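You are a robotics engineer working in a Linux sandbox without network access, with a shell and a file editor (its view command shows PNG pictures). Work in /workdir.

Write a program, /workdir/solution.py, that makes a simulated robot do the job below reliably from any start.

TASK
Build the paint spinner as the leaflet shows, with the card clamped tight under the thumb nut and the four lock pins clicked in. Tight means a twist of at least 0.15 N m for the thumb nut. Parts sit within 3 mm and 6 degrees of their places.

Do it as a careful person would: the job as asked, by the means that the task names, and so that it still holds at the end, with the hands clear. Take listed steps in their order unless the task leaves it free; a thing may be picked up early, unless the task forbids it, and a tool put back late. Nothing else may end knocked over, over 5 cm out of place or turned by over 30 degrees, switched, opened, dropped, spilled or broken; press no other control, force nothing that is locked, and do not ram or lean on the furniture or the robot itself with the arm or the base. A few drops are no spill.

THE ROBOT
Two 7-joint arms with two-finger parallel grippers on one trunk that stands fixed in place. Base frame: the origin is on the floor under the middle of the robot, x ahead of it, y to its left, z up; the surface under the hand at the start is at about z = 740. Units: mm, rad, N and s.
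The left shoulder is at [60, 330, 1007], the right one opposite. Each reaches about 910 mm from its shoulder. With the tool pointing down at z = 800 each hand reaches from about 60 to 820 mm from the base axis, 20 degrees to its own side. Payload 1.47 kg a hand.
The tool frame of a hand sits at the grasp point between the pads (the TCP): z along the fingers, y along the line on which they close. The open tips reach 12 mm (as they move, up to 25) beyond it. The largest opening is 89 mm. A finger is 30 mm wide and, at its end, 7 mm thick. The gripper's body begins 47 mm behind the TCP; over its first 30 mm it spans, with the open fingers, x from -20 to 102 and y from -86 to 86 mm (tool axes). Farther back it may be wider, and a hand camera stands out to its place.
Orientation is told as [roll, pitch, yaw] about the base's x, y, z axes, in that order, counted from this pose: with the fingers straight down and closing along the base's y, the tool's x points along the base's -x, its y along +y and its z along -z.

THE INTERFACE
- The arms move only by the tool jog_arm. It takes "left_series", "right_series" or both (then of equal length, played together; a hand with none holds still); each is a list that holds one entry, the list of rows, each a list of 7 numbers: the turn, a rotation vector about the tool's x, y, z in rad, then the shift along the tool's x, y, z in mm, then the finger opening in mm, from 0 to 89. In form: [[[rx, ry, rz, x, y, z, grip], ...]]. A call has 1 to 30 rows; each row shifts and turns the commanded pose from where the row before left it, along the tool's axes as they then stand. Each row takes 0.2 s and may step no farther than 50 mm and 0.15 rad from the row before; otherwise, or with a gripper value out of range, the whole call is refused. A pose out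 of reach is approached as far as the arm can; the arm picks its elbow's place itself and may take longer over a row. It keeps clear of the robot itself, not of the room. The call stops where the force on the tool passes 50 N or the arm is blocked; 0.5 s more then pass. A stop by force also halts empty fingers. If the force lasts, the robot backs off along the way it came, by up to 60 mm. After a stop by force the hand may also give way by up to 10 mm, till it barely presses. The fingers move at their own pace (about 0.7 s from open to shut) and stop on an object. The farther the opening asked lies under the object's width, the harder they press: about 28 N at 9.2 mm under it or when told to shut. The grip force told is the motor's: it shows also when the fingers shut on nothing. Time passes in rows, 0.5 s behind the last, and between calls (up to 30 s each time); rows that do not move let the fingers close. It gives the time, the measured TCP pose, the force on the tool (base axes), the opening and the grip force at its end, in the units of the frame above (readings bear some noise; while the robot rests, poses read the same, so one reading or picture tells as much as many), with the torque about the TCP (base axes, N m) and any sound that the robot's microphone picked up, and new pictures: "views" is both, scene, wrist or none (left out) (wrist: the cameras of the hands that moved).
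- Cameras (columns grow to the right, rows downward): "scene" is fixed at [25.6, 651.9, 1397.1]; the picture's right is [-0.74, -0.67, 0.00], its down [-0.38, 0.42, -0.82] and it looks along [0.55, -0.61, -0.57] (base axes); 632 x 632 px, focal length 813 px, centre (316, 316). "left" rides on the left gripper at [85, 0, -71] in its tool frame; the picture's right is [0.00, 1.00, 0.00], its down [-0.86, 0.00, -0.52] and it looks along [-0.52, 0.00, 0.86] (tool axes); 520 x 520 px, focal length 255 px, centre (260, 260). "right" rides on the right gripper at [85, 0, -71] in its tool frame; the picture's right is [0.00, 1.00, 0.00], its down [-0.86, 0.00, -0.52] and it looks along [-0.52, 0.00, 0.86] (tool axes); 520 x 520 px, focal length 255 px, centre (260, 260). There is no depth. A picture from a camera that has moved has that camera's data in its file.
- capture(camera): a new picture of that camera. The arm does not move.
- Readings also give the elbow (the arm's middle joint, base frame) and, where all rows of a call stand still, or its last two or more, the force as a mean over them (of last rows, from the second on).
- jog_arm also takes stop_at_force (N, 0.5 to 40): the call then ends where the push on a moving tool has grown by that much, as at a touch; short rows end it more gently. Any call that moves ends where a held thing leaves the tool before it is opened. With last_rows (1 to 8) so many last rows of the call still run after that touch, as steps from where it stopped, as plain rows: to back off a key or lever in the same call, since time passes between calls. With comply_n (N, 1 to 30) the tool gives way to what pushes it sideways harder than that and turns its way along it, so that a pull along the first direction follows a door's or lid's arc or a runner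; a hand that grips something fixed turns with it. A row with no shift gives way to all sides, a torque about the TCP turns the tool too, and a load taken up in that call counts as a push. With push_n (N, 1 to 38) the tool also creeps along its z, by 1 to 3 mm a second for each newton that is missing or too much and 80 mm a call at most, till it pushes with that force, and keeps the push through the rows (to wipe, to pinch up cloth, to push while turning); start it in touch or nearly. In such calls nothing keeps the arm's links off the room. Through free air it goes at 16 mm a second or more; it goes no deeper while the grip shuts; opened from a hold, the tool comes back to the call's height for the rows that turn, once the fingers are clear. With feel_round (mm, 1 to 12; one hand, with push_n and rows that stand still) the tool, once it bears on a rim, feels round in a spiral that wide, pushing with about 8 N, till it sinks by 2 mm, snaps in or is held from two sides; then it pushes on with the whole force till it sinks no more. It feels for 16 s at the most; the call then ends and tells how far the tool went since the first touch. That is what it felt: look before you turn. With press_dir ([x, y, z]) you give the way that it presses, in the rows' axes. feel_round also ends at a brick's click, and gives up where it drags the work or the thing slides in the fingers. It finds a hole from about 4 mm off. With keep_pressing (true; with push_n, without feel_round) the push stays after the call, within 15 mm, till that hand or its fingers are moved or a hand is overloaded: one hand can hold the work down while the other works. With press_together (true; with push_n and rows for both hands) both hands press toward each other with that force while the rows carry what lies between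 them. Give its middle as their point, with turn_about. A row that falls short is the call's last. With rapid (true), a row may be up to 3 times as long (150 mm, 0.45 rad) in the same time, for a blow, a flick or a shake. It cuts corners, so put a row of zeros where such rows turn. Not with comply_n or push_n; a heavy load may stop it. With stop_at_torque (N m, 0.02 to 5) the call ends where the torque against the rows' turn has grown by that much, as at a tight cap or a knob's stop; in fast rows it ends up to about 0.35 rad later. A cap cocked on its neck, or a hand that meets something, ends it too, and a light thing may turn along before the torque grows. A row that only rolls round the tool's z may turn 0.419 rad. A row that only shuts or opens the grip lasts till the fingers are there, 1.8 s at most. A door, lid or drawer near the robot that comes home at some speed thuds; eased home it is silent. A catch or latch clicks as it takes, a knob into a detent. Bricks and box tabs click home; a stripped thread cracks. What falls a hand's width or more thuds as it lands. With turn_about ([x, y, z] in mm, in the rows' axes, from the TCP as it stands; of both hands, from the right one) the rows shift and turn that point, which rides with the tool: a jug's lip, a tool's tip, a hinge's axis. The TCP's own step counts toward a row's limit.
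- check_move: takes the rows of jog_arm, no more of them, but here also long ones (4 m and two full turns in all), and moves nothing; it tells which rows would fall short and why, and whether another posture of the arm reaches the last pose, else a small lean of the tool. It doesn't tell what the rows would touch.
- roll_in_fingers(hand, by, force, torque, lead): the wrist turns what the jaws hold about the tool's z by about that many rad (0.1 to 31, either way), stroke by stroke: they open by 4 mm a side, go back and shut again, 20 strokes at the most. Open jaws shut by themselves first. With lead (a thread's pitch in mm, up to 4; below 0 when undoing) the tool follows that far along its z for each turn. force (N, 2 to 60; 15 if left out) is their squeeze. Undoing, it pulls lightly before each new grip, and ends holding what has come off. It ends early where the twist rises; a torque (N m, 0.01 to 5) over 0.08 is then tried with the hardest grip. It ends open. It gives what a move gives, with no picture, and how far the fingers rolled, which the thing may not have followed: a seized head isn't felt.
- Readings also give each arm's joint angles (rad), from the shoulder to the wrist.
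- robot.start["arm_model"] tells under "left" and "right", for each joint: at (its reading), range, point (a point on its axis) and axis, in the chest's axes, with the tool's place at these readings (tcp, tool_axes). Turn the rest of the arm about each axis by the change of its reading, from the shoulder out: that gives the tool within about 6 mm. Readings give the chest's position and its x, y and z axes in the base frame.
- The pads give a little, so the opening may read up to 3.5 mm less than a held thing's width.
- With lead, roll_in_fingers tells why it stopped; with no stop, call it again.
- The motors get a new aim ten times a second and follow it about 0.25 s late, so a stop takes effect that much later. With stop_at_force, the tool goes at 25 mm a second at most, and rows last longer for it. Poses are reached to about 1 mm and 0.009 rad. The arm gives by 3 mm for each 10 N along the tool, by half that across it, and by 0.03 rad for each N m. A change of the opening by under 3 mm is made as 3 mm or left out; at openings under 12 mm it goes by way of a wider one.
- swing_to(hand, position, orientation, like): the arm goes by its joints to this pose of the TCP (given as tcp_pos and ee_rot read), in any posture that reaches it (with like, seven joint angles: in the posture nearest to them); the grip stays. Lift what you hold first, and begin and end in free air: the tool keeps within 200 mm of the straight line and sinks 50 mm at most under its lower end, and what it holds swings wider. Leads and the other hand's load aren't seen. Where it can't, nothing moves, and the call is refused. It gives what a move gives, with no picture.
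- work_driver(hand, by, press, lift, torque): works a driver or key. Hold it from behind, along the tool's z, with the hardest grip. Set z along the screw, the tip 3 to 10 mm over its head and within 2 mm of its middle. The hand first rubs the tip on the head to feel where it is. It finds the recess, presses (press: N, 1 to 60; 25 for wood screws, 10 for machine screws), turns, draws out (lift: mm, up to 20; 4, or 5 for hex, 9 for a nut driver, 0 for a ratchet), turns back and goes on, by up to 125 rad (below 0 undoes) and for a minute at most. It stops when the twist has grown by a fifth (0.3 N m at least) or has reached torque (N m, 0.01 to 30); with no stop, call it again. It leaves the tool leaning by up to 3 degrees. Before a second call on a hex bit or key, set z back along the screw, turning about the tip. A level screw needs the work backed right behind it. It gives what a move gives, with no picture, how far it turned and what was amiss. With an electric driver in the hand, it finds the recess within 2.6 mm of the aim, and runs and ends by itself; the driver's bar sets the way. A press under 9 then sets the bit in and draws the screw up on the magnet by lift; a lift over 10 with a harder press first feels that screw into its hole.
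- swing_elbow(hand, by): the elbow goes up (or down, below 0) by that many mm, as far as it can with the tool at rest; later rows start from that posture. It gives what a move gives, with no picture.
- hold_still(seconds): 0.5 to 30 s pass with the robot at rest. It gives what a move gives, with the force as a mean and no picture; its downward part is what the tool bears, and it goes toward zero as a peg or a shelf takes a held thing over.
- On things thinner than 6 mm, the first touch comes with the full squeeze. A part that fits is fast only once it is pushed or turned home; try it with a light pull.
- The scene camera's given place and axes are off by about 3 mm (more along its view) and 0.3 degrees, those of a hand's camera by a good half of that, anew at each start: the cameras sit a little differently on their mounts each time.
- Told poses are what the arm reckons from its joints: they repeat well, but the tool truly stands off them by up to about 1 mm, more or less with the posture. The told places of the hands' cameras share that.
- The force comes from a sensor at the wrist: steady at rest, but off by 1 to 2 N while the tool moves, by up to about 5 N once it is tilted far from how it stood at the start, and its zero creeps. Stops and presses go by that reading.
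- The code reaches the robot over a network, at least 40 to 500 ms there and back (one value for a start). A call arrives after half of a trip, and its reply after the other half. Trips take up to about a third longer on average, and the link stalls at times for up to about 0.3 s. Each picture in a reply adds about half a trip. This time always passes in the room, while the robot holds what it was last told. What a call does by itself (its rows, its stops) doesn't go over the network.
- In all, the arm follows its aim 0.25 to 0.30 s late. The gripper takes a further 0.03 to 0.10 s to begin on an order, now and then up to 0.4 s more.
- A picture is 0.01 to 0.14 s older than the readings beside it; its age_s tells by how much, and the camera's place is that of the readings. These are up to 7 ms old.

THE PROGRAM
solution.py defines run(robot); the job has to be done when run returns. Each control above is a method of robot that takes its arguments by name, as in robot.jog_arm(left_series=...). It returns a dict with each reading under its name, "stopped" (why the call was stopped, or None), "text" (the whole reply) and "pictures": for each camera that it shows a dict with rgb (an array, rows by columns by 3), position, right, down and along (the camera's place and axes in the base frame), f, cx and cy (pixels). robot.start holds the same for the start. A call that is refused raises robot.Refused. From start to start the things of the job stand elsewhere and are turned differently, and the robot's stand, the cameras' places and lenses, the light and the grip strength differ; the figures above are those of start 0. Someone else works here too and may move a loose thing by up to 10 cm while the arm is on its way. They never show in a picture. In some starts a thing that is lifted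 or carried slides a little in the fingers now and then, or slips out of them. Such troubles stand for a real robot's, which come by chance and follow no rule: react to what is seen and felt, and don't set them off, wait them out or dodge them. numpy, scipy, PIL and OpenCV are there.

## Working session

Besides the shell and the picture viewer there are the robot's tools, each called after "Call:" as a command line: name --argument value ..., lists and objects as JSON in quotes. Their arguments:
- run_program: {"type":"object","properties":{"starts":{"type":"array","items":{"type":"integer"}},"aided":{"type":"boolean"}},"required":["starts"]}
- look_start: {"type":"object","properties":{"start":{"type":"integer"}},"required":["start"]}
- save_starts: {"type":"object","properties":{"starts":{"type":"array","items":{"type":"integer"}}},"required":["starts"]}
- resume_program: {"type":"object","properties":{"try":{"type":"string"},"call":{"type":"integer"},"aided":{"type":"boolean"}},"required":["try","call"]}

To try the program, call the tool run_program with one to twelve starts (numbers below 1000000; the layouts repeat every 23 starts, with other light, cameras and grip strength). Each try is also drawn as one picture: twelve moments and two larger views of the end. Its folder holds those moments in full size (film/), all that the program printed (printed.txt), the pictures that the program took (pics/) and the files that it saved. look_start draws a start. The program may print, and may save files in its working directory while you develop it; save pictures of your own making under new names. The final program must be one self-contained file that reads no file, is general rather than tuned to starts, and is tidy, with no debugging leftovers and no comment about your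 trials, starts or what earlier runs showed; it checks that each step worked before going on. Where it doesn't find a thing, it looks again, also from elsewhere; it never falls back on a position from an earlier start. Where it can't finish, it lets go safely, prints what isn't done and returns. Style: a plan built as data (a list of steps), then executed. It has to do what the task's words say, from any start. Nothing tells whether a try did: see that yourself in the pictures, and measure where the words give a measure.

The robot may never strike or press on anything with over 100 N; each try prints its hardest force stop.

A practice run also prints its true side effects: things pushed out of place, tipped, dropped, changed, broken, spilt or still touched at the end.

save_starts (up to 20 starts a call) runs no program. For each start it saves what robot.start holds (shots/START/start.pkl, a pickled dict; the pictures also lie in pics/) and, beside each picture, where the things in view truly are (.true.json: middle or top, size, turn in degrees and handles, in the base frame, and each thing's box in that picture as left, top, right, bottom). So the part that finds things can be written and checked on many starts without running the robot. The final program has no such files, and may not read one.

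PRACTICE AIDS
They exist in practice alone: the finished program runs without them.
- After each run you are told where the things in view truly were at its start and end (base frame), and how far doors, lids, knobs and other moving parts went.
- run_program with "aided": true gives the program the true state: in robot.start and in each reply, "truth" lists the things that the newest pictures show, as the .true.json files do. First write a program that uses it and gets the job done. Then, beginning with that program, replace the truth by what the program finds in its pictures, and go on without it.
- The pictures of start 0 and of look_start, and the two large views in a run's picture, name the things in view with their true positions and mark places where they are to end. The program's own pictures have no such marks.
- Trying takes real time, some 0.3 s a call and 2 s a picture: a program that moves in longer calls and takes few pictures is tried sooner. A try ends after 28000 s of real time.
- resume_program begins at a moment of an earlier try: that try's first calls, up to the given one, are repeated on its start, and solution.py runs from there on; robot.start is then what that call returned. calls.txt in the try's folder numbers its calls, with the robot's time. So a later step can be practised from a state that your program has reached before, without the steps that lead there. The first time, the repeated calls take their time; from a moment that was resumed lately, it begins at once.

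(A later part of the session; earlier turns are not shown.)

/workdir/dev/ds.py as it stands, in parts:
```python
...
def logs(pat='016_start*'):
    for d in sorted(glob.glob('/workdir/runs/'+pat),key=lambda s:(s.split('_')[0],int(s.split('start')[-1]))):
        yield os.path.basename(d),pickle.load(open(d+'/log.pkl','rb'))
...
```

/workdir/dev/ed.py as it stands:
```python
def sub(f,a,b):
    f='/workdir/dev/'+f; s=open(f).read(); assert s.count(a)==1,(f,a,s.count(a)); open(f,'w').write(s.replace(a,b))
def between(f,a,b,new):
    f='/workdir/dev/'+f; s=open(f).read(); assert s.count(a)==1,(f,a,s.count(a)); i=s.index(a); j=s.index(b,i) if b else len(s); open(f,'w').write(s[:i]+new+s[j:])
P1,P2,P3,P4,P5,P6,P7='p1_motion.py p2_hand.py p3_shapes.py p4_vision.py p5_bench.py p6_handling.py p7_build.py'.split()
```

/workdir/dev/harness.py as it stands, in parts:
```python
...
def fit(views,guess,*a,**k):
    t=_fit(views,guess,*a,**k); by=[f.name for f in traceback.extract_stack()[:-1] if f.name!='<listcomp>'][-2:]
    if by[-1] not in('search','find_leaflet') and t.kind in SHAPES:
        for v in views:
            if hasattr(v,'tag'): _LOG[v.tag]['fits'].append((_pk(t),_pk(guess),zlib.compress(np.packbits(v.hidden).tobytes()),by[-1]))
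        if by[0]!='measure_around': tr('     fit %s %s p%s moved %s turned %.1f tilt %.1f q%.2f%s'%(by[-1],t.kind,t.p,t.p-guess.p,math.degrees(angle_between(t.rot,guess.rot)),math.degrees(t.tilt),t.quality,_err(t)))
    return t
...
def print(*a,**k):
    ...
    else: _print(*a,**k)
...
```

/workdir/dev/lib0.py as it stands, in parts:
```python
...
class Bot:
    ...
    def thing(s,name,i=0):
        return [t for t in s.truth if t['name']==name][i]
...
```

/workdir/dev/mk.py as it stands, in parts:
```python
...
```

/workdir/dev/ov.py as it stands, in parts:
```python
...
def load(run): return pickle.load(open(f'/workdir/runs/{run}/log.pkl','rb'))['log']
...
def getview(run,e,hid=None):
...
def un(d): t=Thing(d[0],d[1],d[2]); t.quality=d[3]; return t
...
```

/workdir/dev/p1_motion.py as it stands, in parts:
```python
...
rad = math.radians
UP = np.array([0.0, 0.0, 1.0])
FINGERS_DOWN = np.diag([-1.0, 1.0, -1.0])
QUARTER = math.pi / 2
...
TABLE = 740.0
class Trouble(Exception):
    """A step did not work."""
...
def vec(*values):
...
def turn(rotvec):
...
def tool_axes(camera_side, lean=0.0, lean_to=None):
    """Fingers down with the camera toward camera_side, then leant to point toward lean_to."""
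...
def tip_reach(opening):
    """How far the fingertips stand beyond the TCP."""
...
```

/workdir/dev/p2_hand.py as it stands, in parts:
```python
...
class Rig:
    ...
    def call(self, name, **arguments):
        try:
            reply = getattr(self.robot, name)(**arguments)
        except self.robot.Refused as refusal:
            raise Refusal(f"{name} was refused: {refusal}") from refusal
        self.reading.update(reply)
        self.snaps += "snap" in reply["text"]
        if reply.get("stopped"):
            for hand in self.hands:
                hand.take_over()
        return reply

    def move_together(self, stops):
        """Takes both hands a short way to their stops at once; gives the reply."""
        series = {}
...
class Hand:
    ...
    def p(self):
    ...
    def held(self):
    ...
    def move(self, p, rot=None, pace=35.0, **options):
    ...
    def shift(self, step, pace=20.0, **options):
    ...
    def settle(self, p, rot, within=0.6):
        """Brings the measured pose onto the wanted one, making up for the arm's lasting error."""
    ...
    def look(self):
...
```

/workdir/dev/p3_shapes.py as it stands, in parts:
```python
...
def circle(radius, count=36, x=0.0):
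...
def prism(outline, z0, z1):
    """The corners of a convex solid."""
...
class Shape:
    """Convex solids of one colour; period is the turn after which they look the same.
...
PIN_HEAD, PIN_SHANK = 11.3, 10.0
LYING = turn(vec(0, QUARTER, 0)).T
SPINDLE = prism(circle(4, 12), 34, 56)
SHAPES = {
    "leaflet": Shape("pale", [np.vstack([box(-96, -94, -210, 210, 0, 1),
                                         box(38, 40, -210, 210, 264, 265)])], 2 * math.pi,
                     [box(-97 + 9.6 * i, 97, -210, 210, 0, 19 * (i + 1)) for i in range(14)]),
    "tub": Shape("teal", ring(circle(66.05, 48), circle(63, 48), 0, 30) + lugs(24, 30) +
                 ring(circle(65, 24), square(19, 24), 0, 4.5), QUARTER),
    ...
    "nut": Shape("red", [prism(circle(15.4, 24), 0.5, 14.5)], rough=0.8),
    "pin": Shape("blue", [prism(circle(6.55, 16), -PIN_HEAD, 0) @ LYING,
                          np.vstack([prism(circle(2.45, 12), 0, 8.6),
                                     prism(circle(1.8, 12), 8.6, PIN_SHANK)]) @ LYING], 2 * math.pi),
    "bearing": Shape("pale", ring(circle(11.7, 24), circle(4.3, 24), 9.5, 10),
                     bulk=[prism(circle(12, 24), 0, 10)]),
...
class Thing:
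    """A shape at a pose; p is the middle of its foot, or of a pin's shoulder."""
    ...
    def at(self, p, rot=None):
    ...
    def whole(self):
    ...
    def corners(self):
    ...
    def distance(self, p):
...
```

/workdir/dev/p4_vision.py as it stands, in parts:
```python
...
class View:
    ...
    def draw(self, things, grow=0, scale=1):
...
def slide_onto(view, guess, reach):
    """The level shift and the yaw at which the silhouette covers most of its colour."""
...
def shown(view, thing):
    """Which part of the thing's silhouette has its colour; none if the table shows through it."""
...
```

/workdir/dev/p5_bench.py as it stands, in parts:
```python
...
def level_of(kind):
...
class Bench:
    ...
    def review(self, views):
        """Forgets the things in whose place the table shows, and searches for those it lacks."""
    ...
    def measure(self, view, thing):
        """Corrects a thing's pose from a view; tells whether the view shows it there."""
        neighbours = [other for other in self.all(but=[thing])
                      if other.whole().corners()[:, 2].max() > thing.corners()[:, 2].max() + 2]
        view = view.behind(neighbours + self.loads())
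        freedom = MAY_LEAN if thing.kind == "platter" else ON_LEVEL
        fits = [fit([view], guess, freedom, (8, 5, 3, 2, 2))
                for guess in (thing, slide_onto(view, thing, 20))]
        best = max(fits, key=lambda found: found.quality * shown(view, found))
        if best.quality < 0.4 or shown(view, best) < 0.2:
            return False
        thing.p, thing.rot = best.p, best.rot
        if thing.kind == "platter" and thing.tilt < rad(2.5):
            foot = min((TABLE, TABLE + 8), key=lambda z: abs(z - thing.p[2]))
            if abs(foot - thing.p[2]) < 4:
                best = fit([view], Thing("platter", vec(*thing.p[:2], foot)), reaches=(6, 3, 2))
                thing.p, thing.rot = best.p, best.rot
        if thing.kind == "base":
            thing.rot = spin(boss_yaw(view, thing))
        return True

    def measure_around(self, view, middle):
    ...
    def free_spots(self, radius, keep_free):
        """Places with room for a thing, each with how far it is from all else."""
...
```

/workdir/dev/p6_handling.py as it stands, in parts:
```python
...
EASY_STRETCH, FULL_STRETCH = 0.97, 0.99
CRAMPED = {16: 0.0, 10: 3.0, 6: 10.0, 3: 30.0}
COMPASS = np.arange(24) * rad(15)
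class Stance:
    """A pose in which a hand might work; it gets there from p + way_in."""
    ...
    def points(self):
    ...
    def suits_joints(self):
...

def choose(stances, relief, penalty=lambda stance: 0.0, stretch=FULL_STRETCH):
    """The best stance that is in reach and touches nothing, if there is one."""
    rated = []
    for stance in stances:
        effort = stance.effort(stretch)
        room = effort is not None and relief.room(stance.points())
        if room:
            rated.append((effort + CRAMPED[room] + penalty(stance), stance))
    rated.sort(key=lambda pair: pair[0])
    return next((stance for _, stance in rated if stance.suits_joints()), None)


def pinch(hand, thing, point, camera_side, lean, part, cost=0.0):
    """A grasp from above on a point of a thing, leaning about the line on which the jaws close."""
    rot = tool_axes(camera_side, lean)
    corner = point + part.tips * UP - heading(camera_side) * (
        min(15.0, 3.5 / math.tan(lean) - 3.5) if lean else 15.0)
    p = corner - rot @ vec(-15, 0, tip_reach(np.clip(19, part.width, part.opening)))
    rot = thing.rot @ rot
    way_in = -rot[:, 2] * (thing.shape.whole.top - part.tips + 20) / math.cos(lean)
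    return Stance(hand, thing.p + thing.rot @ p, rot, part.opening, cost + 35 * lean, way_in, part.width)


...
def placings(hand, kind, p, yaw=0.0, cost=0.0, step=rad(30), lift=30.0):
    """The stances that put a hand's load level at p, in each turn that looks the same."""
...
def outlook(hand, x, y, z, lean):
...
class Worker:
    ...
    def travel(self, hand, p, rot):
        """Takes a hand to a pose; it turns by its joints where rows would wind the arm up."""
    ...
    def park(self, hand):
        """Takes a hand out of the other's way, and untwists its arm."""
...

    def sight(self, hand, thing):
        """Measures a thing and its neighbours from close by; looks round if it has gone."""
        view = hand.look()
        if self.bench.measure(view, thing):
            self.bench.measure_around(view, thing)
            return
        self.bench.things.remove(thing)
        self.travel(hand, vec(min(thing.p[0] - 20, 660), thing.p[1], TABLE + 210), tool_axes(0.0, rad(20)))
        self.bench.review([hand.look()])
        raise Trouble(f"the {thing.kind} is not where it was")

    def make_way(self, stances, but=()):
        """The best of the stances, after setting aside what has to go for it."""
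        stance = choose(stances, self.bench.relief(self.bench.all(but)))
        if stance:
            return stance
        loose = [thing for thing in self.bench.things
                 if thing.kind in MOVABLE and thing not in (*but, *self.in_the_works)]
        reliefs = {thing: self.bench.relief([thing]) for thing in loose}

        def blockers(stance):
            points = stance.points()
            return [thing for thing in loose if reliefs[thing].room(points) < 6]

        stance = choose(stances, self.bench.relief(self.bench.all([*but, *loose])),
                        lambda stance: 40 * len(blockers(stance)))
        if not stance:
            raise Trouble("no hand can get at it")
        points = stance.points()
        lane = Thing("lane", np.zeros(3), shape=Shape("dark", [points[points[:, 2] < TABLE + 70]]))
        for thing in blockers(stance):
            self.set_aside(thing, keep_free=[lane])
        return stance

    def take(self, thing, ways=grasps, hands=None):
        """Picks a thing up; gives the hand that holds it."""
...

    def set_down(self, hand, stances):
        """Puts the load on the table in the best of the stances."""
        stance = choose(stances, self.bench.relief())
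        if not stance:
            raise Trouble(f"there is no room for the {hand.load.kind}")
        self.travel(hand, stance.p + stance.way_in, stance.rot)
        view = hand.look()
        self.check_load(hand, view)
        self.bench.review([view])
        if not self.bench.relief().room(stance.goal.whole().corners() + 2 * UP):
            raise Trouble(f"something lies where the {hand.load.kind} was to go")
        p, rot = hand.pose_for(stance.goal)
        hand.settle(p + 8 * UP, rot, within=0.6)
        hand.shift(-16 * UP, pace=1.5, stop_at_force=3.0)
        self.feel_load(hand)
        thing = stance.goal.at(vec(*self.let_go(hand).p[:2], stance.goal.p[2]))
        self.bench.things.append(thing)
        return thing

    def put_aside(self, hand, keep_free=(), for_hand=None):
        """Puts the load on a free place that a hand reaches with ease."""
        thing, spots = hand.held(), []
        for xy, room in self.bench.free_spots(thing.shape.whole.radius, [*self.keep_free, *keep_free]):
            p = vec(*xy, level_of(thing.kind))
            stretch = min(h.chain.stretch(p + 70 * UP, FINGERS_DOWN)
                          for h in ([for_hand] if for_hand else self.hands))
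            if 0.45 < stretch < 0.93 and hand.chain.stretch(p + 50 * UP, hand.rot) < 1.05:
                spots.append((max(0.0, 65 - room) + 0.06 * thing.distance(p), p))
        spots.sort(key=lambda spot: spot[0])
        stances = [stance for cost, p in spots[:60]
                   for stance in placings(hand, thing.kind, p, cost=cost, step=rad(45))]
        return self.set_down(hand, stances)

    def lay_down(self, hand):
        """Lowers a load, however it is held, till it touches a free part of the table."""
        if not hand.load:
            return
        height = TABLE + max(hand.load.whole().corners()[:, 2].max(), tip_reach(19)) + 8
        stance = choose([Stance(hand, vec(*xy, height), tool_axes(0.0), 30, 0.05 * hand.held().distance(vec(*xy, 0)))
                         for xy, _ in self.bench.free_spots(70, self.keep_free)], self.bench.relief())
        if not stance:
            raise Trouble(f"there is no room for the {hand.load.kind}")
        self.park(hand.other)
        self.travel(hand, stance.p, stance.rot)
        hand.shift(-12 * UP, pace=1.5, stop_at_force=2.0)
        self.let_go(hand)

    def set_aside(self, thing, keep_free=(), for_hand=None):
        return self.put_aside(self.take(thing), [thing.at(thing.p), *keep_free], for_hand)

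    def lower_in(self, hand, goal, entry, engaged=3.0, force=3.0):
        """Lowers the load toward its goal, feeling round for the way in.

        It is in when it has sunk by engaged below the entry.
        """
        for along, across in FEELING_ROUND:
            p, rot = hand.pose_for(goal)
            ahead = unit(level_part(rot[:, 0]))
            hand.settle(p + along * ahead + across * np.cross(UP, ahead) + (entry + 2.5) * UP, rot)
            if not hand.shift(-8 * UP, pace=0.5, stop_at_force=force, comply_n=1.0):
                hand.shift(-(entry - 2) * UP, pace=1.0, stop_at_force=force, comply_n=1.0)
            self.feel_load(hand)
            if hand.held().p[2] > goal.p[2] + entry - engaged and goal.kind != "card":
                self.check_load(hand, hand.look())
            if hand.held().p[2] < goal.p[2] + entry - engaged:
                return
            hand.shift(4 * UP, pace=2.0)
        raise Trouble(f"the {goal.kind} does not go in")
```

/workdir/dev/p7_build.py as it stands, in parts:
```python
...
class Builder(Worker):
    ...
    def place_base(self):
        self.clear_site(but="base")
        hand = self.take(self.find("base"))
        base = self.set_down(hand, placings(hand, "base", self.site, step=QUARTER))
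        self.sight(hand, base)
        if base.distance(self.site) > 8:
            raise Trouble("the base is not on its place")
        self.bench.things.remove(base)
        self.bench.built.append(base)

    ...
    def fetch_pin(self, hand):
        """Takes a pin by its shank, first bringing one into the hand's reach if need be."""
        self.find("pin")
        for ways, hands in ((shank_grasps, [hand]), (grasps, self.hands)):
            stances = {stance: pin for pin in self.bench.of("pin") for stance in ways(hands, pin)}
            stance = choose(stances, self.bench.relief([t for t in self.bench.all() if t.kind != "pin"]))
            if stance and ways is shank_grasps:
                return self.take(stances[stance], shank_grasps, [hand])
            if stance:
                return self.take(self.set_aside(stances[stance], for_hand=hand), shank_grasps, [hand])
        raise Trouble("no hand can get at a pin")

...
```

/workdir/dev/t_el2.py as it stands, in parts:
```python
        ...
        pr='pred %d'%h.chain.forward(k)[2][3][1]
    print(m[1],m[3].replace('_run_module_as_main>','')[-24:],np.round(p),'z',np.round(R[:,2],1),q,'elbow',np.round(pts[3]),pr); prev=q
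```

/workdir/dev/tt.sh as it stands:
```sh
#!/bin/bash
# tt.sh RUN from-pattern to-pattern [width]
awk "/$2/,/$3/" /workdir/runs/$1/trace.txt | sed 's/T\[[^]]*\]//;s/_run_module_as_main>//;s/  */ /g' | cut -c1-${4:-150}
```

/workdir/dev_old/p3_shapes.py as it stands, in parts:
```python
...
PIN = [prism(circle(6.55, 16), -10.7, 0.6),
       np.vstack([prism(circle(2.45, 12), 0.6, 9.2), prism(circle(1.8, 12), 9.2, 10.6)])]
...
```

```bash
cd /workdir/dev; cat ds.py | head -40; cat > t_stand.py <<'EOF'
import sys; sys.path.insert(0,'/workdir/dev')
from ov import *
SHAPES['standing pin']=Shape('blue',[SHAPES['pin'].corners[s]@LYING.T+PIN_HEAD*UP for s in SHAPES['pin'].solids])
print(SHAPES['standing pin'].corners[:,2].min(),SHAPES['standing pin'].top)
def iou(v,t,o):
    m=v.draw([t]); near=v.draw([t,o],grow=2)&~v.hidden; c=v.masks['blue']&near; m&=near
    return (m&c).sum()/max(1,(m|c).sum())
res=[]
for name,d in logs(sys.argv[1]):
    for k,e in enumerate(d['log']):
        if e['by'][0]!='sight': continue
        fs=[f for f in e['fits'][:2] if f[0][0]=='pin' and f[3]!='x']
        if not fs: continue
        v=getview(name,e,fs[0][2]); t=max((un(f[0]) for f in fs),key=lambda t:t.quality)
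        if t.quality<0.3: continue
        s=fit([v],slide_onto(v,Thing('standing pin',vec(*t.p[:2],TABLE)),30),reaches=(8,5,3,2,2))
        res.append((s.quality-t.quality,name,k,t.quality,s.quality,shown(v,t),shown(v,s),iou(v,t,s),iou(v,s,t)))
res.sort(reverse=True)
for r in res[:25]: print(r[1],r[2],np.round(r[3:],2))
print(len(res))
EOF
python3 t_stand.py '033*'
```

```text
import pickle,glob,sys,os
import numpy as np
np.set_printoptions(precision=2,suppress=True,linewidth=170)
NAMES={'spinner base':'base','drip tub':'tub','thrust bearing':'bearing','spinner platter':'platter','spin card':'card','thumb nut':'nut','splash collar':'collar','lock pin':'pin','pin holder':'pin holder','platter rest':'platter rest','card rest':'card rest'}
def logs(pat='016_start*'):
    for d in sorted(glob.glob('/workdir/runs/'+pat),key=lambda s:(s.split('_')[0],int(s.split('start')[-1]))):
        yield os.path.basename(d),pickle.load(open(d+'/log.pkl','rb'))
def src(*parts):
    ns={}
    for p in parts: exec(compile(open(f'/workdir/dev/{p}.py').read(),p,'exec'),ns)
    return ns
def overlay(ns,view,things,zoom=4,pad=14,reach=3,gamma=0.7):
    cv2=ns['cv2']; uv=np.vstack([view.pixels(t.corners()) for t in things]); n=len(view.rgb)
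    x0,y0=np.clip(uv.min(0)-pad,0,n-20).astype(int); x1,y1=np.clip(uv.max(0)+pad,20,n).astype(int)
    if zoom>20: zoom=zoom/max(x1-x0,y1-y0)
    im=view.rgb.copy(); im[view.hidden]=im[view.hidden]*0.75+(0,0,40); im=(255*(np.clip(im[y0:y1,x0:x1],0,255)/255)**gamma).astype(np.uint8)
    im=cv2.resize(im,None,fx=zoom,fy=zoom,interpolation=cv2.INTER_CUBIC)
    for t in things:
        P,N=view.outline(t)
        if not len(P): continue
        m=view.edges(P,N,t.shape.colour,reach); a=view.pixels(P)
        for p,nn,d in zip(a,N,m):
            q=((p+0.5-(x0,y0))*zoom-0.5)
            cv2.circle(im,tuple(np.round(q).astype(int)),1,(255,0,0) if np.isnan(d) else (0,255,0),-1)
            if not np.isnan(d): cv2.line(im,tuple(np.round(q).astype(int)),tuple(np.round(q+nn*d*zoom*3).astype(int)),(0,0,0),1)
    return im
0.0 21.3
0
```

```bash
cd /workdir/dev; sed -i "s/if e\['by'\]\[0\]!='sight': continue/if 'sight' not in e['by']: continue/" t_stand.py; python3 t_stand.py '03[13]*'; python3 - <<'EOF'
import pickle
L=pickle.load(open('/workdir/runs/033_start15/log.pkl','rb'))['log']; print(L[89]['by'])
EOF
```

```text
0.0 21.3
033_start15 94 [0.58 0.98 0.75 0.88 0.7  0.82]
033_start15 96 [0.58 0.93 0.74 0.88 0.69 0.81]
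033_start15 95 [0.56 0.88 0.74 0.87 0.69 0.8 ]
033_start15 93 [0.58 0.86 0.74 0.88 0.69 0.82]
033_start15 92 [0.56 0.84 0.72 0.86 0.67 0.8 ]
033_start15 89 [0.8  1.   0.82 0.86 0.75 0.78]
031_start10 66 [1.   0.92 0.94 0.96 0.85 0.88]
033_start1 71 [1.   0.87 0.92 0.96 0.84 0.86]
031_start1 57 [1.   0.85 0.93 0.97 0.85 0.9 ]
033_start7 79 [1.   0.85 0.97 0.98 0.93 0.91]
031_start4 7 [1.   0.83 0.92 0.95 0.84 0.87]
031_start6 4 [0.85 0.67 0.88 0.84 0.8  0.74]
033_start15 52 [1.   0.8  0.94 0.97 0.88 0.86]
033_start15 62 [0.94 0.72 0.93 0.98 0.88 0.85]
031_start10 56 [1.   0.77 0.97 0.98 0.9  0.86]
033_start15 77 [1.   0.77 0.96 0.98 0.9  0.86]
033_start14 72 [1.   0.77 0.92 0.97 0.86 0.85]
033_start1 97 [1.   0.77 0.96 0.98 0.91 0.85]
031_start1 45 [0.96 0.72 0.93 0.95 0.86 0.83]
033_start13 42 [0.88 0.63 0.92 0.94 0.85 0.82]
033_start15 72 [1.   0.75 0.95 0.98 0.88 0.86]
033_start7 65 [1.   0.74 0.95 0.98 0.89 0.87]
033_start1 84 [1.   0.74 0.97 0.99 0.92 0.86]
031_start7 42 [1.   0.74 0.96 0.98 0.9  0.87]
031_start4 56 [1.   0.74 0.92 0.97 0.85 0.84]
81
['take', 'sight']
```

```bash
cd /workdir/dev; cat > _e.py <<'EOF'
from ed import *
between(P3,'LYING = turn(','SPINDLE =','''PIN = [prism(circle(6.55, 16), -PIN_HEAD, 0),
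       np.vstack([prism(circle(2.45, 12), 0, 8.6), prism(circle(1.8, 12), 8.6, PIN_SHANK)])]
''')
between(P3,'    "pin": Shape("blue"','    "bearing": Shape(','''    "pin": Shape("blue", [solid @ turn(vec(0, QUARTER, 0)).T for solid in PIN], 2 * math.pi),
    "standing pin": Shape("blue", [solid + PIN_HEAD * UP for solid in PIN]),
''')
sub(P5,'''        if best.quality < 0.4 or shown(view, best) < 0.2:
''','''        thing.quality = best.quality
        if best.quality < 0.4 or shown(view, best) < 0.2:
''')
between(P6,'    def sight(self, hand, thing):','    def make_way(','''    def sight(self, hand, thing):
        """Measures a thing and its neighbours from close by; looks round if it isn't as it was."""
        view = hand.look()
        there = self.bench.measure(view, thing)
        tipped = thing.kind == "pin" and self.tip_over(hand, view, thing)
        if there and not tipped:
            self.bench.measure_around(view, thing)
            return
        self.bench.things.remove(thing)
        above = vec(min(thing.p[0] - 20, 660), thing.p[1], TABLE + 210)
        self.travel(hand, above, tool_axes(0.0, rad(20)))
        self.bench.review([hand.look()])
        raise Trouble(f"the {thing.kind} {'stood on its head' if tipped else 'is not where it was'}")

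    def tip_over(self, hand, view, pin):
        """Pushes a pin over if the view shows it standing on its head; tells whether it did."""
        guess = slide_onto(view, Thing("standing pin", vec(*pin.p[:2], TABLE)), 30)
        standing = fit([view], guess, reaches=(8, 5, 3, 2, 2))
        if standing.quality < max(0.6, pin.quality + 0.1):
            return False
        p = standing.p + (18 + tip_reach(0)) * UP
        pushes = [(rot, sign * rot[:, 1]) for rot in map(tool_axes, COMPASS) for sign in (1, -1)]
        stance = self.make_way([Stance(hand, p + 12 * way, rot, 0, way_in=-30 * way)
                                for rot, way in pushes], but=[pin])
        hand.grip = 0.0
        self.travel(hand, stance.p + stance.way_in + 15 * UP, stance.rot)
        hand.settle(stance.p + stance.way_in, stance.rot)
        hand.move(stance.p, pace=4.0, stop_at_force=4.0)
        hand.shift(25 * UP)
        return True

''')
EOF
python3 _e.py; cd ..; python3 dev/mk.py --resume 033_start15 13
```

```text
resume 033_start15 call 617
2089 lines
```

Call:
resume_program --try "033_start15" --call 617 --aided true

```text
start 15: the program ran to its end; ended at 1093 s after 99 calls; force stops 0; side effects: none; picture: runs/034_start15/film.png
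truly, at the start (base frame, mm): spinner base middle [717.0, 76.0, 768.0], turned -14.0 degrees; drip tub middle [721.0, 262.0, 755.0], turned 81.0 degrees; thrust bearing middle [525.0, 304.0, 745.0], turned 142.0 degrees; spinner platter middle [490.0, 220.0, 758.0], turned 96.0 degrees; spin card middle [516.0, -112.0, 759.0], turned -93.0 degrees; splash collar middle [669.0, -108.0, 759.0], turned 83.0 degrees; thumb nut middle [728.0, -307.0, 747.0], turned -109.0 degrees; lock pin middle [475.0, 344.0, 747.0], turned -142.0 degrees; lock pin middle [614.0, -251.0, 747.0], turned 72.0 degrees; lock pin middle [680.0, -222.0, 747.0], turned 40.0 degrees; lock pin middle [455.0, 47.0, 747.0], turned -28.0 degrees; card rest middle [516.0, -112.0, 749.0], turned -93.0 degrees; platter rest middle [531.0, 196.0, 749.0], turned -80.0 degrees; pin holder middle [505.0, 50.0, 748.0], turned -90.0 degrees
truly, at the end (base frame, mm): spinner base middle [590.0, 70.0, 768.0], turned 0.0 degrees; drip tub middle [590.0, 70.0, 777.0], turned 90.0 degrees; spinner platter middle [590.0, 70.0, 801.0], turned 60.0 degrees; spin card middle [590.0, 69.0, 802.0], turned -117.0 degrees; splash collar middle [590.0, 70.0, 806.0], turned 90.0 degrees; thumb nut middle [590.0, 70.0, 810.0], turned -109.0 degrees; lock pin middle [647.0, 12.0, 797.0], turned 44.0 degrees; lock pin middle [647.0, 127.0, 797.0], turned -43.0 degrees; lock pin middle [533.0, 127.0, 797.0], turned 43.0 degrees; platter rest middle [532.0, 195.0, 749.0], turned -80.0 degrees; card rest middle [516.0, -115.0, 749.0], turned -92.0 degrees; pin holder middle [505.0, 50.0, 748.0], turned -90.0 degrees
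[638] near right lug: the pin stood on its head
[716] The paint spinner is built.
calls 716 time 1093.2
```

```bash
cd /workdir; dev/tt.sh 034_start15 'STEP 13' 'end 13' 150 | grep -v settle | head -36; tail -3 runs/034_start15/trace.txt | cut -c1-150
```

```text
== STEP 13 click a pin into the near right lug (call 617)
 618 936s r park>travel>follow p[ 501.2 -421.3 960.5] w0.0 F[-1.5 0.7 0.1] q[-0.6 -0.1 0.4 2.1 0. 1.1 -0.2] 
 619 941s l overlook>travel>follow p[ 469.5 260.3 1019.8] w0.0 F[ 0.3 -0.3 -0.2] q[ 0.5 -0.4 -0.3 2.3 -0.2 1. 0.3] 
 look #0 call 621 left q[ 0.5 -0.39 -0.27 2.32 -0.18 1. 0.32]
 622 945s l overlook>travel>follow p[ 660.2 218.7 1021. ] w0.0 F[ 0. -0.3 -0.5] q[ 0.5 0.1 -0.3 1.9 -0.1 0.6 0.3] 
 look #1 call 624 left q[ 0.48 0.13 -0.28 1.92 -0.1 0.62 0.27]
 625 950s l park>travel>follow p[499.7 419.1 960.7] w0.0 F[ 0.3 -0.4 -0.3] q[ 0.3 -0.1 -0.4 2.1 -0. 1.1 -0.2] 
 626 954s r take>travel>follow p[481.5 -44.9 798.8] w22.9 F[-0.9 0.8 0. ] q[-0. 0.5 0.7 2.1 -0.4 0.7 -0.5] 
 look #2 call 628 right q[-0.04 0.47 0.67 2.06 -0.43 0.74 -0.52]
 fit measure pin p[478.07 -60.19 746.6 ] moved [-0.38 -1.12 0. ] turned 1.6 tilt 0.0 q0.77 err [-0.8 -5.5 -4.4] tilt180 dyaw 48.9
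 fit measure pin p[478.07 -60.19 746.6 ] moved [-0.26 -0.34 0. ] turned 1.6 tilt 0.0 q0.77 err [-0.8 -5.5 -4.4] tilt180 dyaw 48.9
 fit tip_over standing pin p[478.73 -55.44 740. ] moved [-0.17 -0.59 0. ] turned 0.0 tilt 0.0 q1.00
 629 958s r tip_over>travel>follow p[495.3 -46.3 797.6] w0.0 F[-1.6 0.3 0.3] q[-0.1 0.5 0.8 2. -0.5 0.8 -1.2] 
 634 964s r take>sight>tip_over p[469.1 -61.9 782. ] w0.0 F[-1.4 0.5 0.4] q[-0.2 0.5 0.8 2.1 -0.5 0.7 -1.1] 
 635 965s r sight>tip_over>shift p[468.6 -62.1 806.8] w0.0 F[-1.6 0.6 0.2] q[-0.2 0.4 0.8 2.1 -0.5 0.8 -1.2] 
 636 970s r sight>travel>follow p[459.4 -60.8 949.6] w0.0 F[-1.3 0.4 0.6] q[-0.1 -0.2 0.8 2.3 -0.2 0.7 0.8] 
 look #3 call 638 right q[-0.12 -0.16 0.76 2.32 -0.16 0.66 0.76]
!! click a pin into the near right lug: the pin stood on its head
 639 975s r park>travel>follow p[ 499.8 -420.5 960.9] w0.0 F[-1.2 0.6 -0.1] q[-0.3 -0.1 0.1 2.1 0. 1.1 -0.2] 
 640 980s l take>travel>follow p[442.2 -66.8 798.4] w17.9 F[ 0. -0.1 -0.1] q[ 0.8 0.5 -0. 1.9 0. 0.8 1.1] 
 look #4 call 642 left q[ 0.85 0.49 -0.05 1.89 0.04 0.76 1.12]
 fit measure pin p[459.58 -60.92 746.6 ] moved [0.75 0.65 0. ] turned 1.2 tilt 0.0 q0.98 err [-0.8 0.3 -0.4] tilt90 dyaw -90.4
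 fit measure pin p[459.58 -60.92 746.6 ] moved [0.17 0.44 0. ] turned 1.3 tilt 0.0 q0.96 err [-0.8 0.3 -0.4] tilt90 dyaw -90.4
 fit tip_over standing pin p[464.51 -59.25 740. ] moved [0.59 0.12 0. ] turned 0.0 tilt 0.0 q0.67
 646 986s l lock>fetch_pin>take p[443.5 -65.7 766.6] w17.9 F[ 0.1 -0.1 -0.4] q[ 0.8 0.6 -0. 1.9 0. 0.7 1.1] 
 647 987s l fetch_pin>take>set_grip p[443.6 -65.7 766.5] w5.2 F[ 0.2 -0.2 0.1] q[ 0.8 0.6 -0. 1.9 0. 0.7 1.1] 
 look #5 call 649 left q[ 0.84 0.55 -0.04 1.9 0.04 0.69 1.1 ]
 fit note_load pin p[460.22 -60.17 746.6 ] moved [ 0.81 0.22 -0. ] turned 0.0 tilt 0.0 q0.93 err [-0.2 0. -0.4] tilt90 dyaw -89.4
 650 990s l fetch_pin>take>shift p[443.1 -65.4 788.7] w5.2 F[ 0.3 -0.3 -0.4] q[ 0.8 0.5 -0. 1.9 0. 0.7 1.1] 
 651 994s l pass_pin>travel>follow p[490.3 26.9 917.5] w5.2 F[ 0.2 -0.1 0.2] q[-0. 0.1 0.4 2.2 1.1 0.8 -1.9] 
 look #6 call 653 left q[-0.04 0.13 0.45 2.21 1.05 0.78 -1.94]
 fit <genexpr> pin p[489.65 0.17 915.6 ] moved [-0.02 0. 0.02] turned 0.0 tilt 45.1 q1.00 err [-0.4 0.7 0.1] tilt45 dyaw -157.9
 fit <genexpr> pin p[489.65 0.17 915.42] moved [-0.01 -0. 2.84] turned 0.0 tilt 45.1 q1.00 err [-0.3 0.7 -0.1] tilt45 dyaw -157.9
 fit <genexpr> pin p[489.65 0.17 915.21] moved [ 0.01 -0. 5.62] turned 0.0 tilt 45.1 q1.00 err [-0.3 0.7 -0.3] tilt45 dyaw -157.9
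 fit <genexpr> pin p[489.66 0.16 914.89] moved [ 0.02 -0.01 8.3 ] turned 0.0 tilt 45.1 q1.00 err [-0.3 0.7 -0.7] tilt45 dyaw -157.9
 654 1000s r pass_pin>travel>follow p[427.1 -44.2 959.9] w26.0 F[-1.2 0.8 0.3] q[ 0. -0.2 0.4 2.4 1.1 0.9 -0.3] 
   716 1093s r park>travel>follow p[ 498.7 -420.2  959.2] w0.0 F[-1.7  0.9  0.3] T[-0.1  -0.26  0.05] q[ 0.1 -0.1 -0.3  2.1 -0.   1.1 -0.2] 
== end 14 ok=True call 716 t=1093 real 6
!! The paint spinner is built.
```

View /workdir/runs/034_start15/film.png

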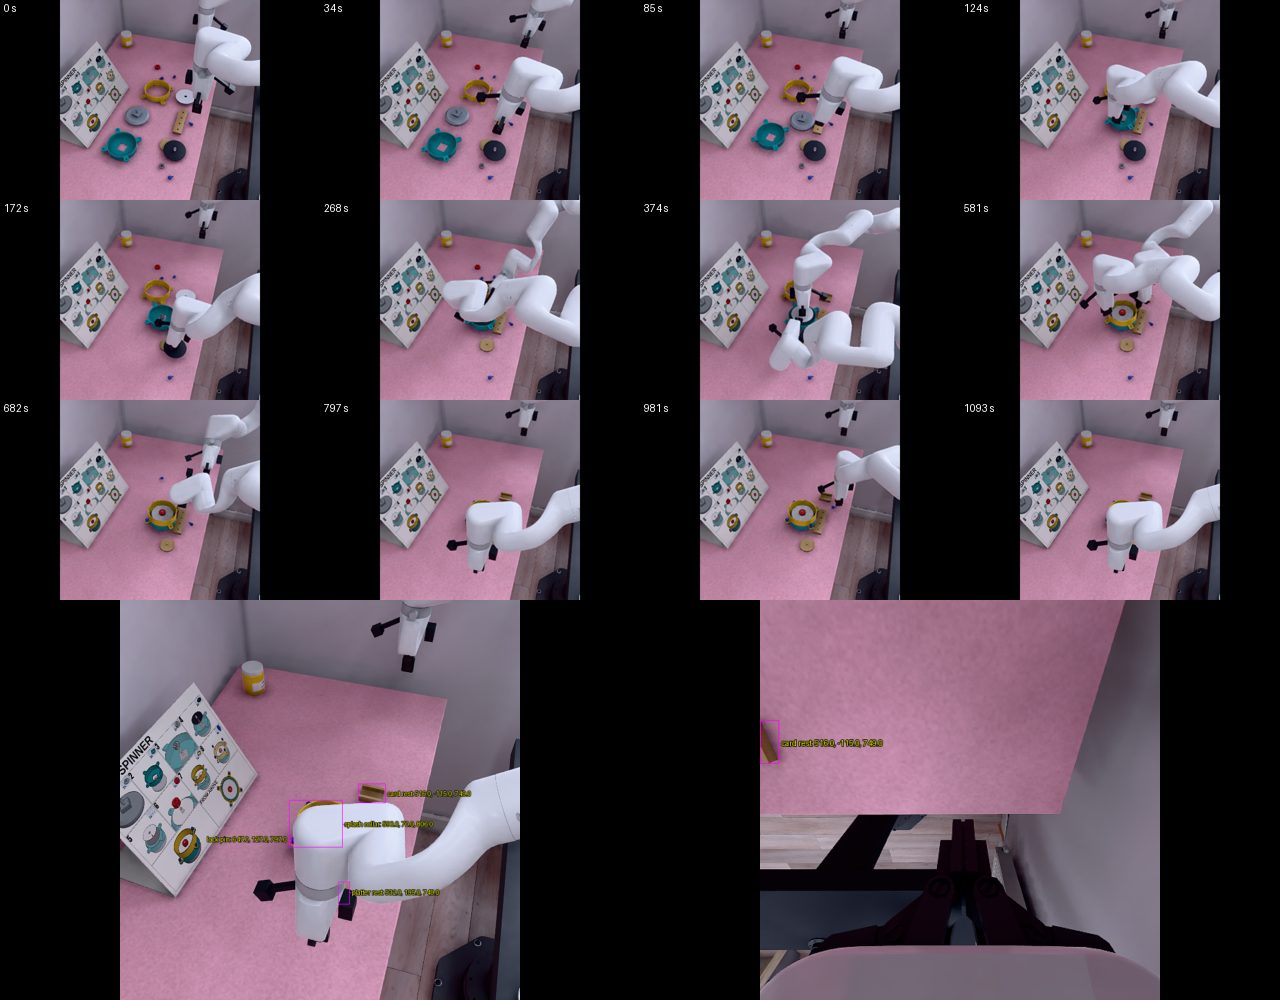

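```bash
cd /workdir; grep -n -B14 -A8 "no hand can get" runs/033_start7/trace.txt | sed 's/T\[[^]]*\]//;s/_run_module_as_main>//;s/  */ /g' | cut -c1-150; grep -h "^!!" runs/033_*/trace.txt | cut -c1-130 | sort | uniq -c | sort -rn
```

```text
830- 631 933s l set_down>travel>follow p[687.9 220.8 825. ] w14.0 F[-0.6 0. 0.6] q[ 0.1 0.5 0. 1.9 0.7 0.4 -1.2] hardest press of base, trunk or arm s
831- 632 934s l set_down>travel>follow p[688.4 220.7 803.1] w14.0 F[-0.3 0.2 0.8] q[ 0.1 0.6 0. 1.9 0.7 0.4 -1.3] hardest press of base, trunk or arm 
832- look #78 call 634 left q[ 0.11 0.59 0.04 1.85 0.73 0.4 -1.29]
833- fit <genexpr> pin p[692.01 216.44 777.19] moved [-0. -0. -0.14] turned 0.0 tilt 0.1 q0.87 err [-0.4 1.9 -1.8] tilt90 dyaw -99.8
834- fit <genexpr> pin p[692.01 216.44 777. ] moved [-0. -0. 2.67] turned 0.0 tilt 0.1 q0.93 err [-0.4 1.9 -2. ] tilt90 dyaw -99.8
835- fit <genexpr> pin p[692.01 216.44 776.58] moved [-0. -0. 5.26] turned 0.0 tilt 0.1 q0.93 err [-0.4 1.9 -2.4] tilt90 dyaw -99.8
836- fit <genexpr> pin p[692.01 216.44 772.33] moved [-0. 0. 4.01] turned 0.0 tilt 0.1 q0.60 err [-0.4 1.9 -6.7] tilt90 dyaw -99.8
837- 635 936s l put_aside>set_down>settle p[688.5 220.2 780. ] w14.0 F[0.1 0.7 0.7] q[ 0.1 0.6 0.1 1.8 0.8 0.4 -1.3] hardest press of base, trunk or a
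838- 636 937s l put_aside>set_down>settle p[688.6 220.5 780.2] w14.0 F[-0.2 0.6 0.7] q[ 0.1 0.6 0.1 1.8 0.8 0.4 -1.3] hardest press of base, trunk or 
839- 637 938s l put_aside>set_down>settle p[687.2 219.8 779.7] w14.0 F[-0.4 0.5 0.6] q[ 0.1 0.6 0.1 1.8 0.8 0.4 -1.3] hardest press of base, trunk or 
840- 638 939s l put_aside>set_down>settle p[688. 220.2 779.6] w14.0 F[-0.2 0.7 0.9] q[ 0.1 0.6 0.1 1.8 0.8 0.4 -1.3] hardest press of base, trunk or a
841- 639 941s l put_aside>set_down>shift p[688. 220.4 770.8] w14.0 F[-0.2 0.6 1.1] q[ 0.1 0.7 0.1 1.8 0.8 0.4 -1.3] hardest press of base, trunk or ar
842- 640 942s l set_down>let_go>set_grip p[687.9 220.5 770.7] w23.5 F[-0.2 0.6 0.8] q[ 0.1 0.7 0.1 1.8 0.8 0.4 -1.3] hardest press of base, trunk or a
843- 641 944s l set_down>let_go>shift p[674.3 233.8 805.8] w23.5 F[0. 0.6 0.2] q[ 0.1 0.5 0.1 1.9 0.7 0.4 -1.3] hardest press of base, trunk or arm so
844:!! click a pin into the near right lug: no hand can get at it
845- 642 951s l take>travel>follow p[580.2 221. 846. ] w23.5 F[-0.3 0.4 1.2] q[ 0.7 0.4 -0.5 2. 0.3 0.8 2.1] hardest press of base, trunk or arm so fa
846- 643 953s l take>travel>follow p[689.1 219.6 798.9] w23.5 F[-0.7 0.2 1. ] q[ 0.5 0.8 -0.5 1.4 0.4 1. 2.3] hardest press of base, trunk or arm so f
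847- look #79 call 645 left q[ 0.53 0.82 -0.49 1.43 0.41 0.99 2.31]
848- fit measure pin p[694.74 215.66 746.6 ] moved [ 2.65 -0.46 0. ] turned 0.3 tilt 0.0 q1.00 err [ 1.3 0.1 -0.4] tilt90 dyaw -89.7
849- fit measure pin p[694.74 215.66 746.6 ] moved [-0.22 -0.16 0. ] turned 0.3 tilt 0.0 q1.00 err [ 1.3 0.1 -0.4] tilt90 dyaw -89.7
850- 646 955s l set_aside>take>settle p[690.7 218.8 797.8] w23.5 F[-0.5 0. 0.3] q[ 0.5 0.8 -0.5 1.4 0.4 1. 2.3] hardest press of base, trunk or arm so
851- 647 956s l set_aside>take>settle p[690.2 220.1 799. ] w23.5 F[-0.4 0.4 0.3] q[ 0.5 0.8 -0.5 1.4 0.4 1. 2.3] hardest press of base, trunk or arm s
852- 648 957s l set_aside>take>settle p[691.1 219.7 798. ] w23.5 F[-0.6 0.5 0.8] q[ 0.5 0.8 -0.5 1.4 0.4 1. 2.3] hardest press of base, trunk or arm s
      6 !! The paint spinner is built.
      5 !! stand the base there: the right hand has no free way
      5 !! click a pin into the near right lug: the fingers missed the pin
      1 !! put the splash collar on the tub: the right hand was stopped: stopped in row 5 (right hand): the held thing left the tool; the 
      1 !! put the platter on the bearing: the platter slipped out of the fingers
      1 !! put the platter on the bearing: the left hand was stopped: stopped in row 4 (left hand): the held thing left the tool; the comm
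      1 !! put the platter on the bearing: the left hand was stopped: stopped in row 1 (left hand): the held thing left the tool; the comm
      1 !! put the drip tub on the boss: the tub is not where it was
      1 !! put the drip tub on the boss: the left hand was stopped: stopped in row 9 (left hand): the held thing left the tool; the comman
      1 !! put the card on the stud: the right hand was stopped: stopped in row 3 (right hand): the arm was blocked (forearm on something 
      1 !! put the card on the stud: the right hand was stopped: stopped in row 13 (right hand): the arm was blocked (forearm on something
      1 !! click a pin into the near right lug: no hand can get at it
      1 !! click a pin into the near left lug: the right hand was stopped: stopped in row 27 (right hand): the held thing left the tool; t
      1 !! click a pin into the near left lug: the right hand was stopped: stopped in row 10 (right hand): the held thing left the tool; t
      1 !! click a pin into the far right lug: the left hand was stopped: stopped in row 11 (left hand): the held thing left the tool; the
      1 !! Not done: stand the base there; put the drip tub on the boss; put the bearing on the spindle; put the platter on the bearing; p
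      1 !! Not done: click a pin into the near right lug; take the hands away
```

```bash
cd /workdir/dev; cat > _e.py <<'EOF'
from ed import *
between(P6,'def choose(stances, relief','def pinch(','''def ranked(stances, relief, penalty=lambda stance: 0.0, stretch=FULL_STRETCH):
    """The stances that are in reach and touch nothing, best first."""
    rated = []
    for stance in stances:
        effort = stance.effort(stretch)
        room = effort is not None and relief.room(stance.points())
        if room:
            rated.append((effort + CRAMPED[room] + penalty(stance), stance))
    rated.sort(key=lambda pair: pair[0])
    return (stance for _, stance in rated if stance.suits_joints())


def choose(stances, relief, **options):
    return next(ranked(stances, relief, **options), None)


''')
sub(P6,'''                        lambda stance: 40 * len(blockers(stance)))''','''                        penalty=lambda stance: 40 * len(blockers(stance)))''')
between(P6,'    def set_down(self, hand, stances):','        if not stance:\n            raise Trouble(f"there is no room','''    def set_down(self, hand, stance):
        """Puts the load on the table."""
''')
between(P6,'    def put_aside(self, hand','    def lay_down(','''    def put_aside(self, hand, keep_free=(), ways=grasps, takers=None):
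        """Puts the load on a free place where one of the takers gets at it in one of the ways."""
        thing, spots, takers = hand.held(), [], takers or self.hands
        for xy, room in self.bench.free_spots(thing.shape.whole.radius, [*self.keep_free, *keep_free]):
            p = vec(*xy, level_of(thing.kind))
            stretch = min(taker.chain.stretch(p + 70 * UP, FINGERS_DOWN) for taker in takers)
            if 0.45 < stretch < 0.93 and hand.chain.stretch(p + 50 * UP, hand.rot) < 1.05:
                spots.append((max(0.0, 65 - room) + 0.06 * thing.distance(p), p))
        spots.sort(key=lambda spot: spot[0])
        stances = [stance for cost, p in spots[:60]
                   for stance in placings(hand, thing.kind, p, cost=cost, step=rad(45))]
        relief = self.bench.relief()
        return self.set_down(hand, next((stance for stance in ranked(stances, relief)
                                         if choose(ways(takers, stance.goal), relief)), None))

''')
between(P6,'    def set_aside(self, thing','    def lower_in(','''    def set_aside(self, thing, keep_free=(), **next_use):
        return self.put_aside(self.take(thing), [thing.at(thing.p), *keep_free], **next_use)

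''')
sub(P7,'''        base = self.set_down(hand, placings(hand, "base", self.site, step=QUARTER))
''','''        stances = placings(hand, "base", self.site, step=QUARTER)
        base = self.set_down(hand, choose(stances, self.bench.relief()))
''')
sub(P7,'''            if stance and ways is shank_grasps:
                return self.take(stances[stance], shank_grasps, [hand])
            if stance:
                return self.take(self.set_aside(stances[stance], for_hand=hand), shank_grasps, [hand])
''','''            if stance:
                pin = stances[stance]
                if ways is grasps:
                    pin = self.set_aside(pin, ways=shank_grasps, takers=[hand])
                return self.take(pin, shank_grasps, [hand])
''')
sub(P7,'''        for hand in self.hands:
            self.park(hand)

''','''        for hand in self.hands:
            self.park(hand)
        for hand in self.hands:
            self.travel(hand, *outlook(hand, 430, 160, 1020, 0))

''')
EOF
python3 _e.py; cd ..; python3 dev/mk.py
```

```text
2097 lines
```

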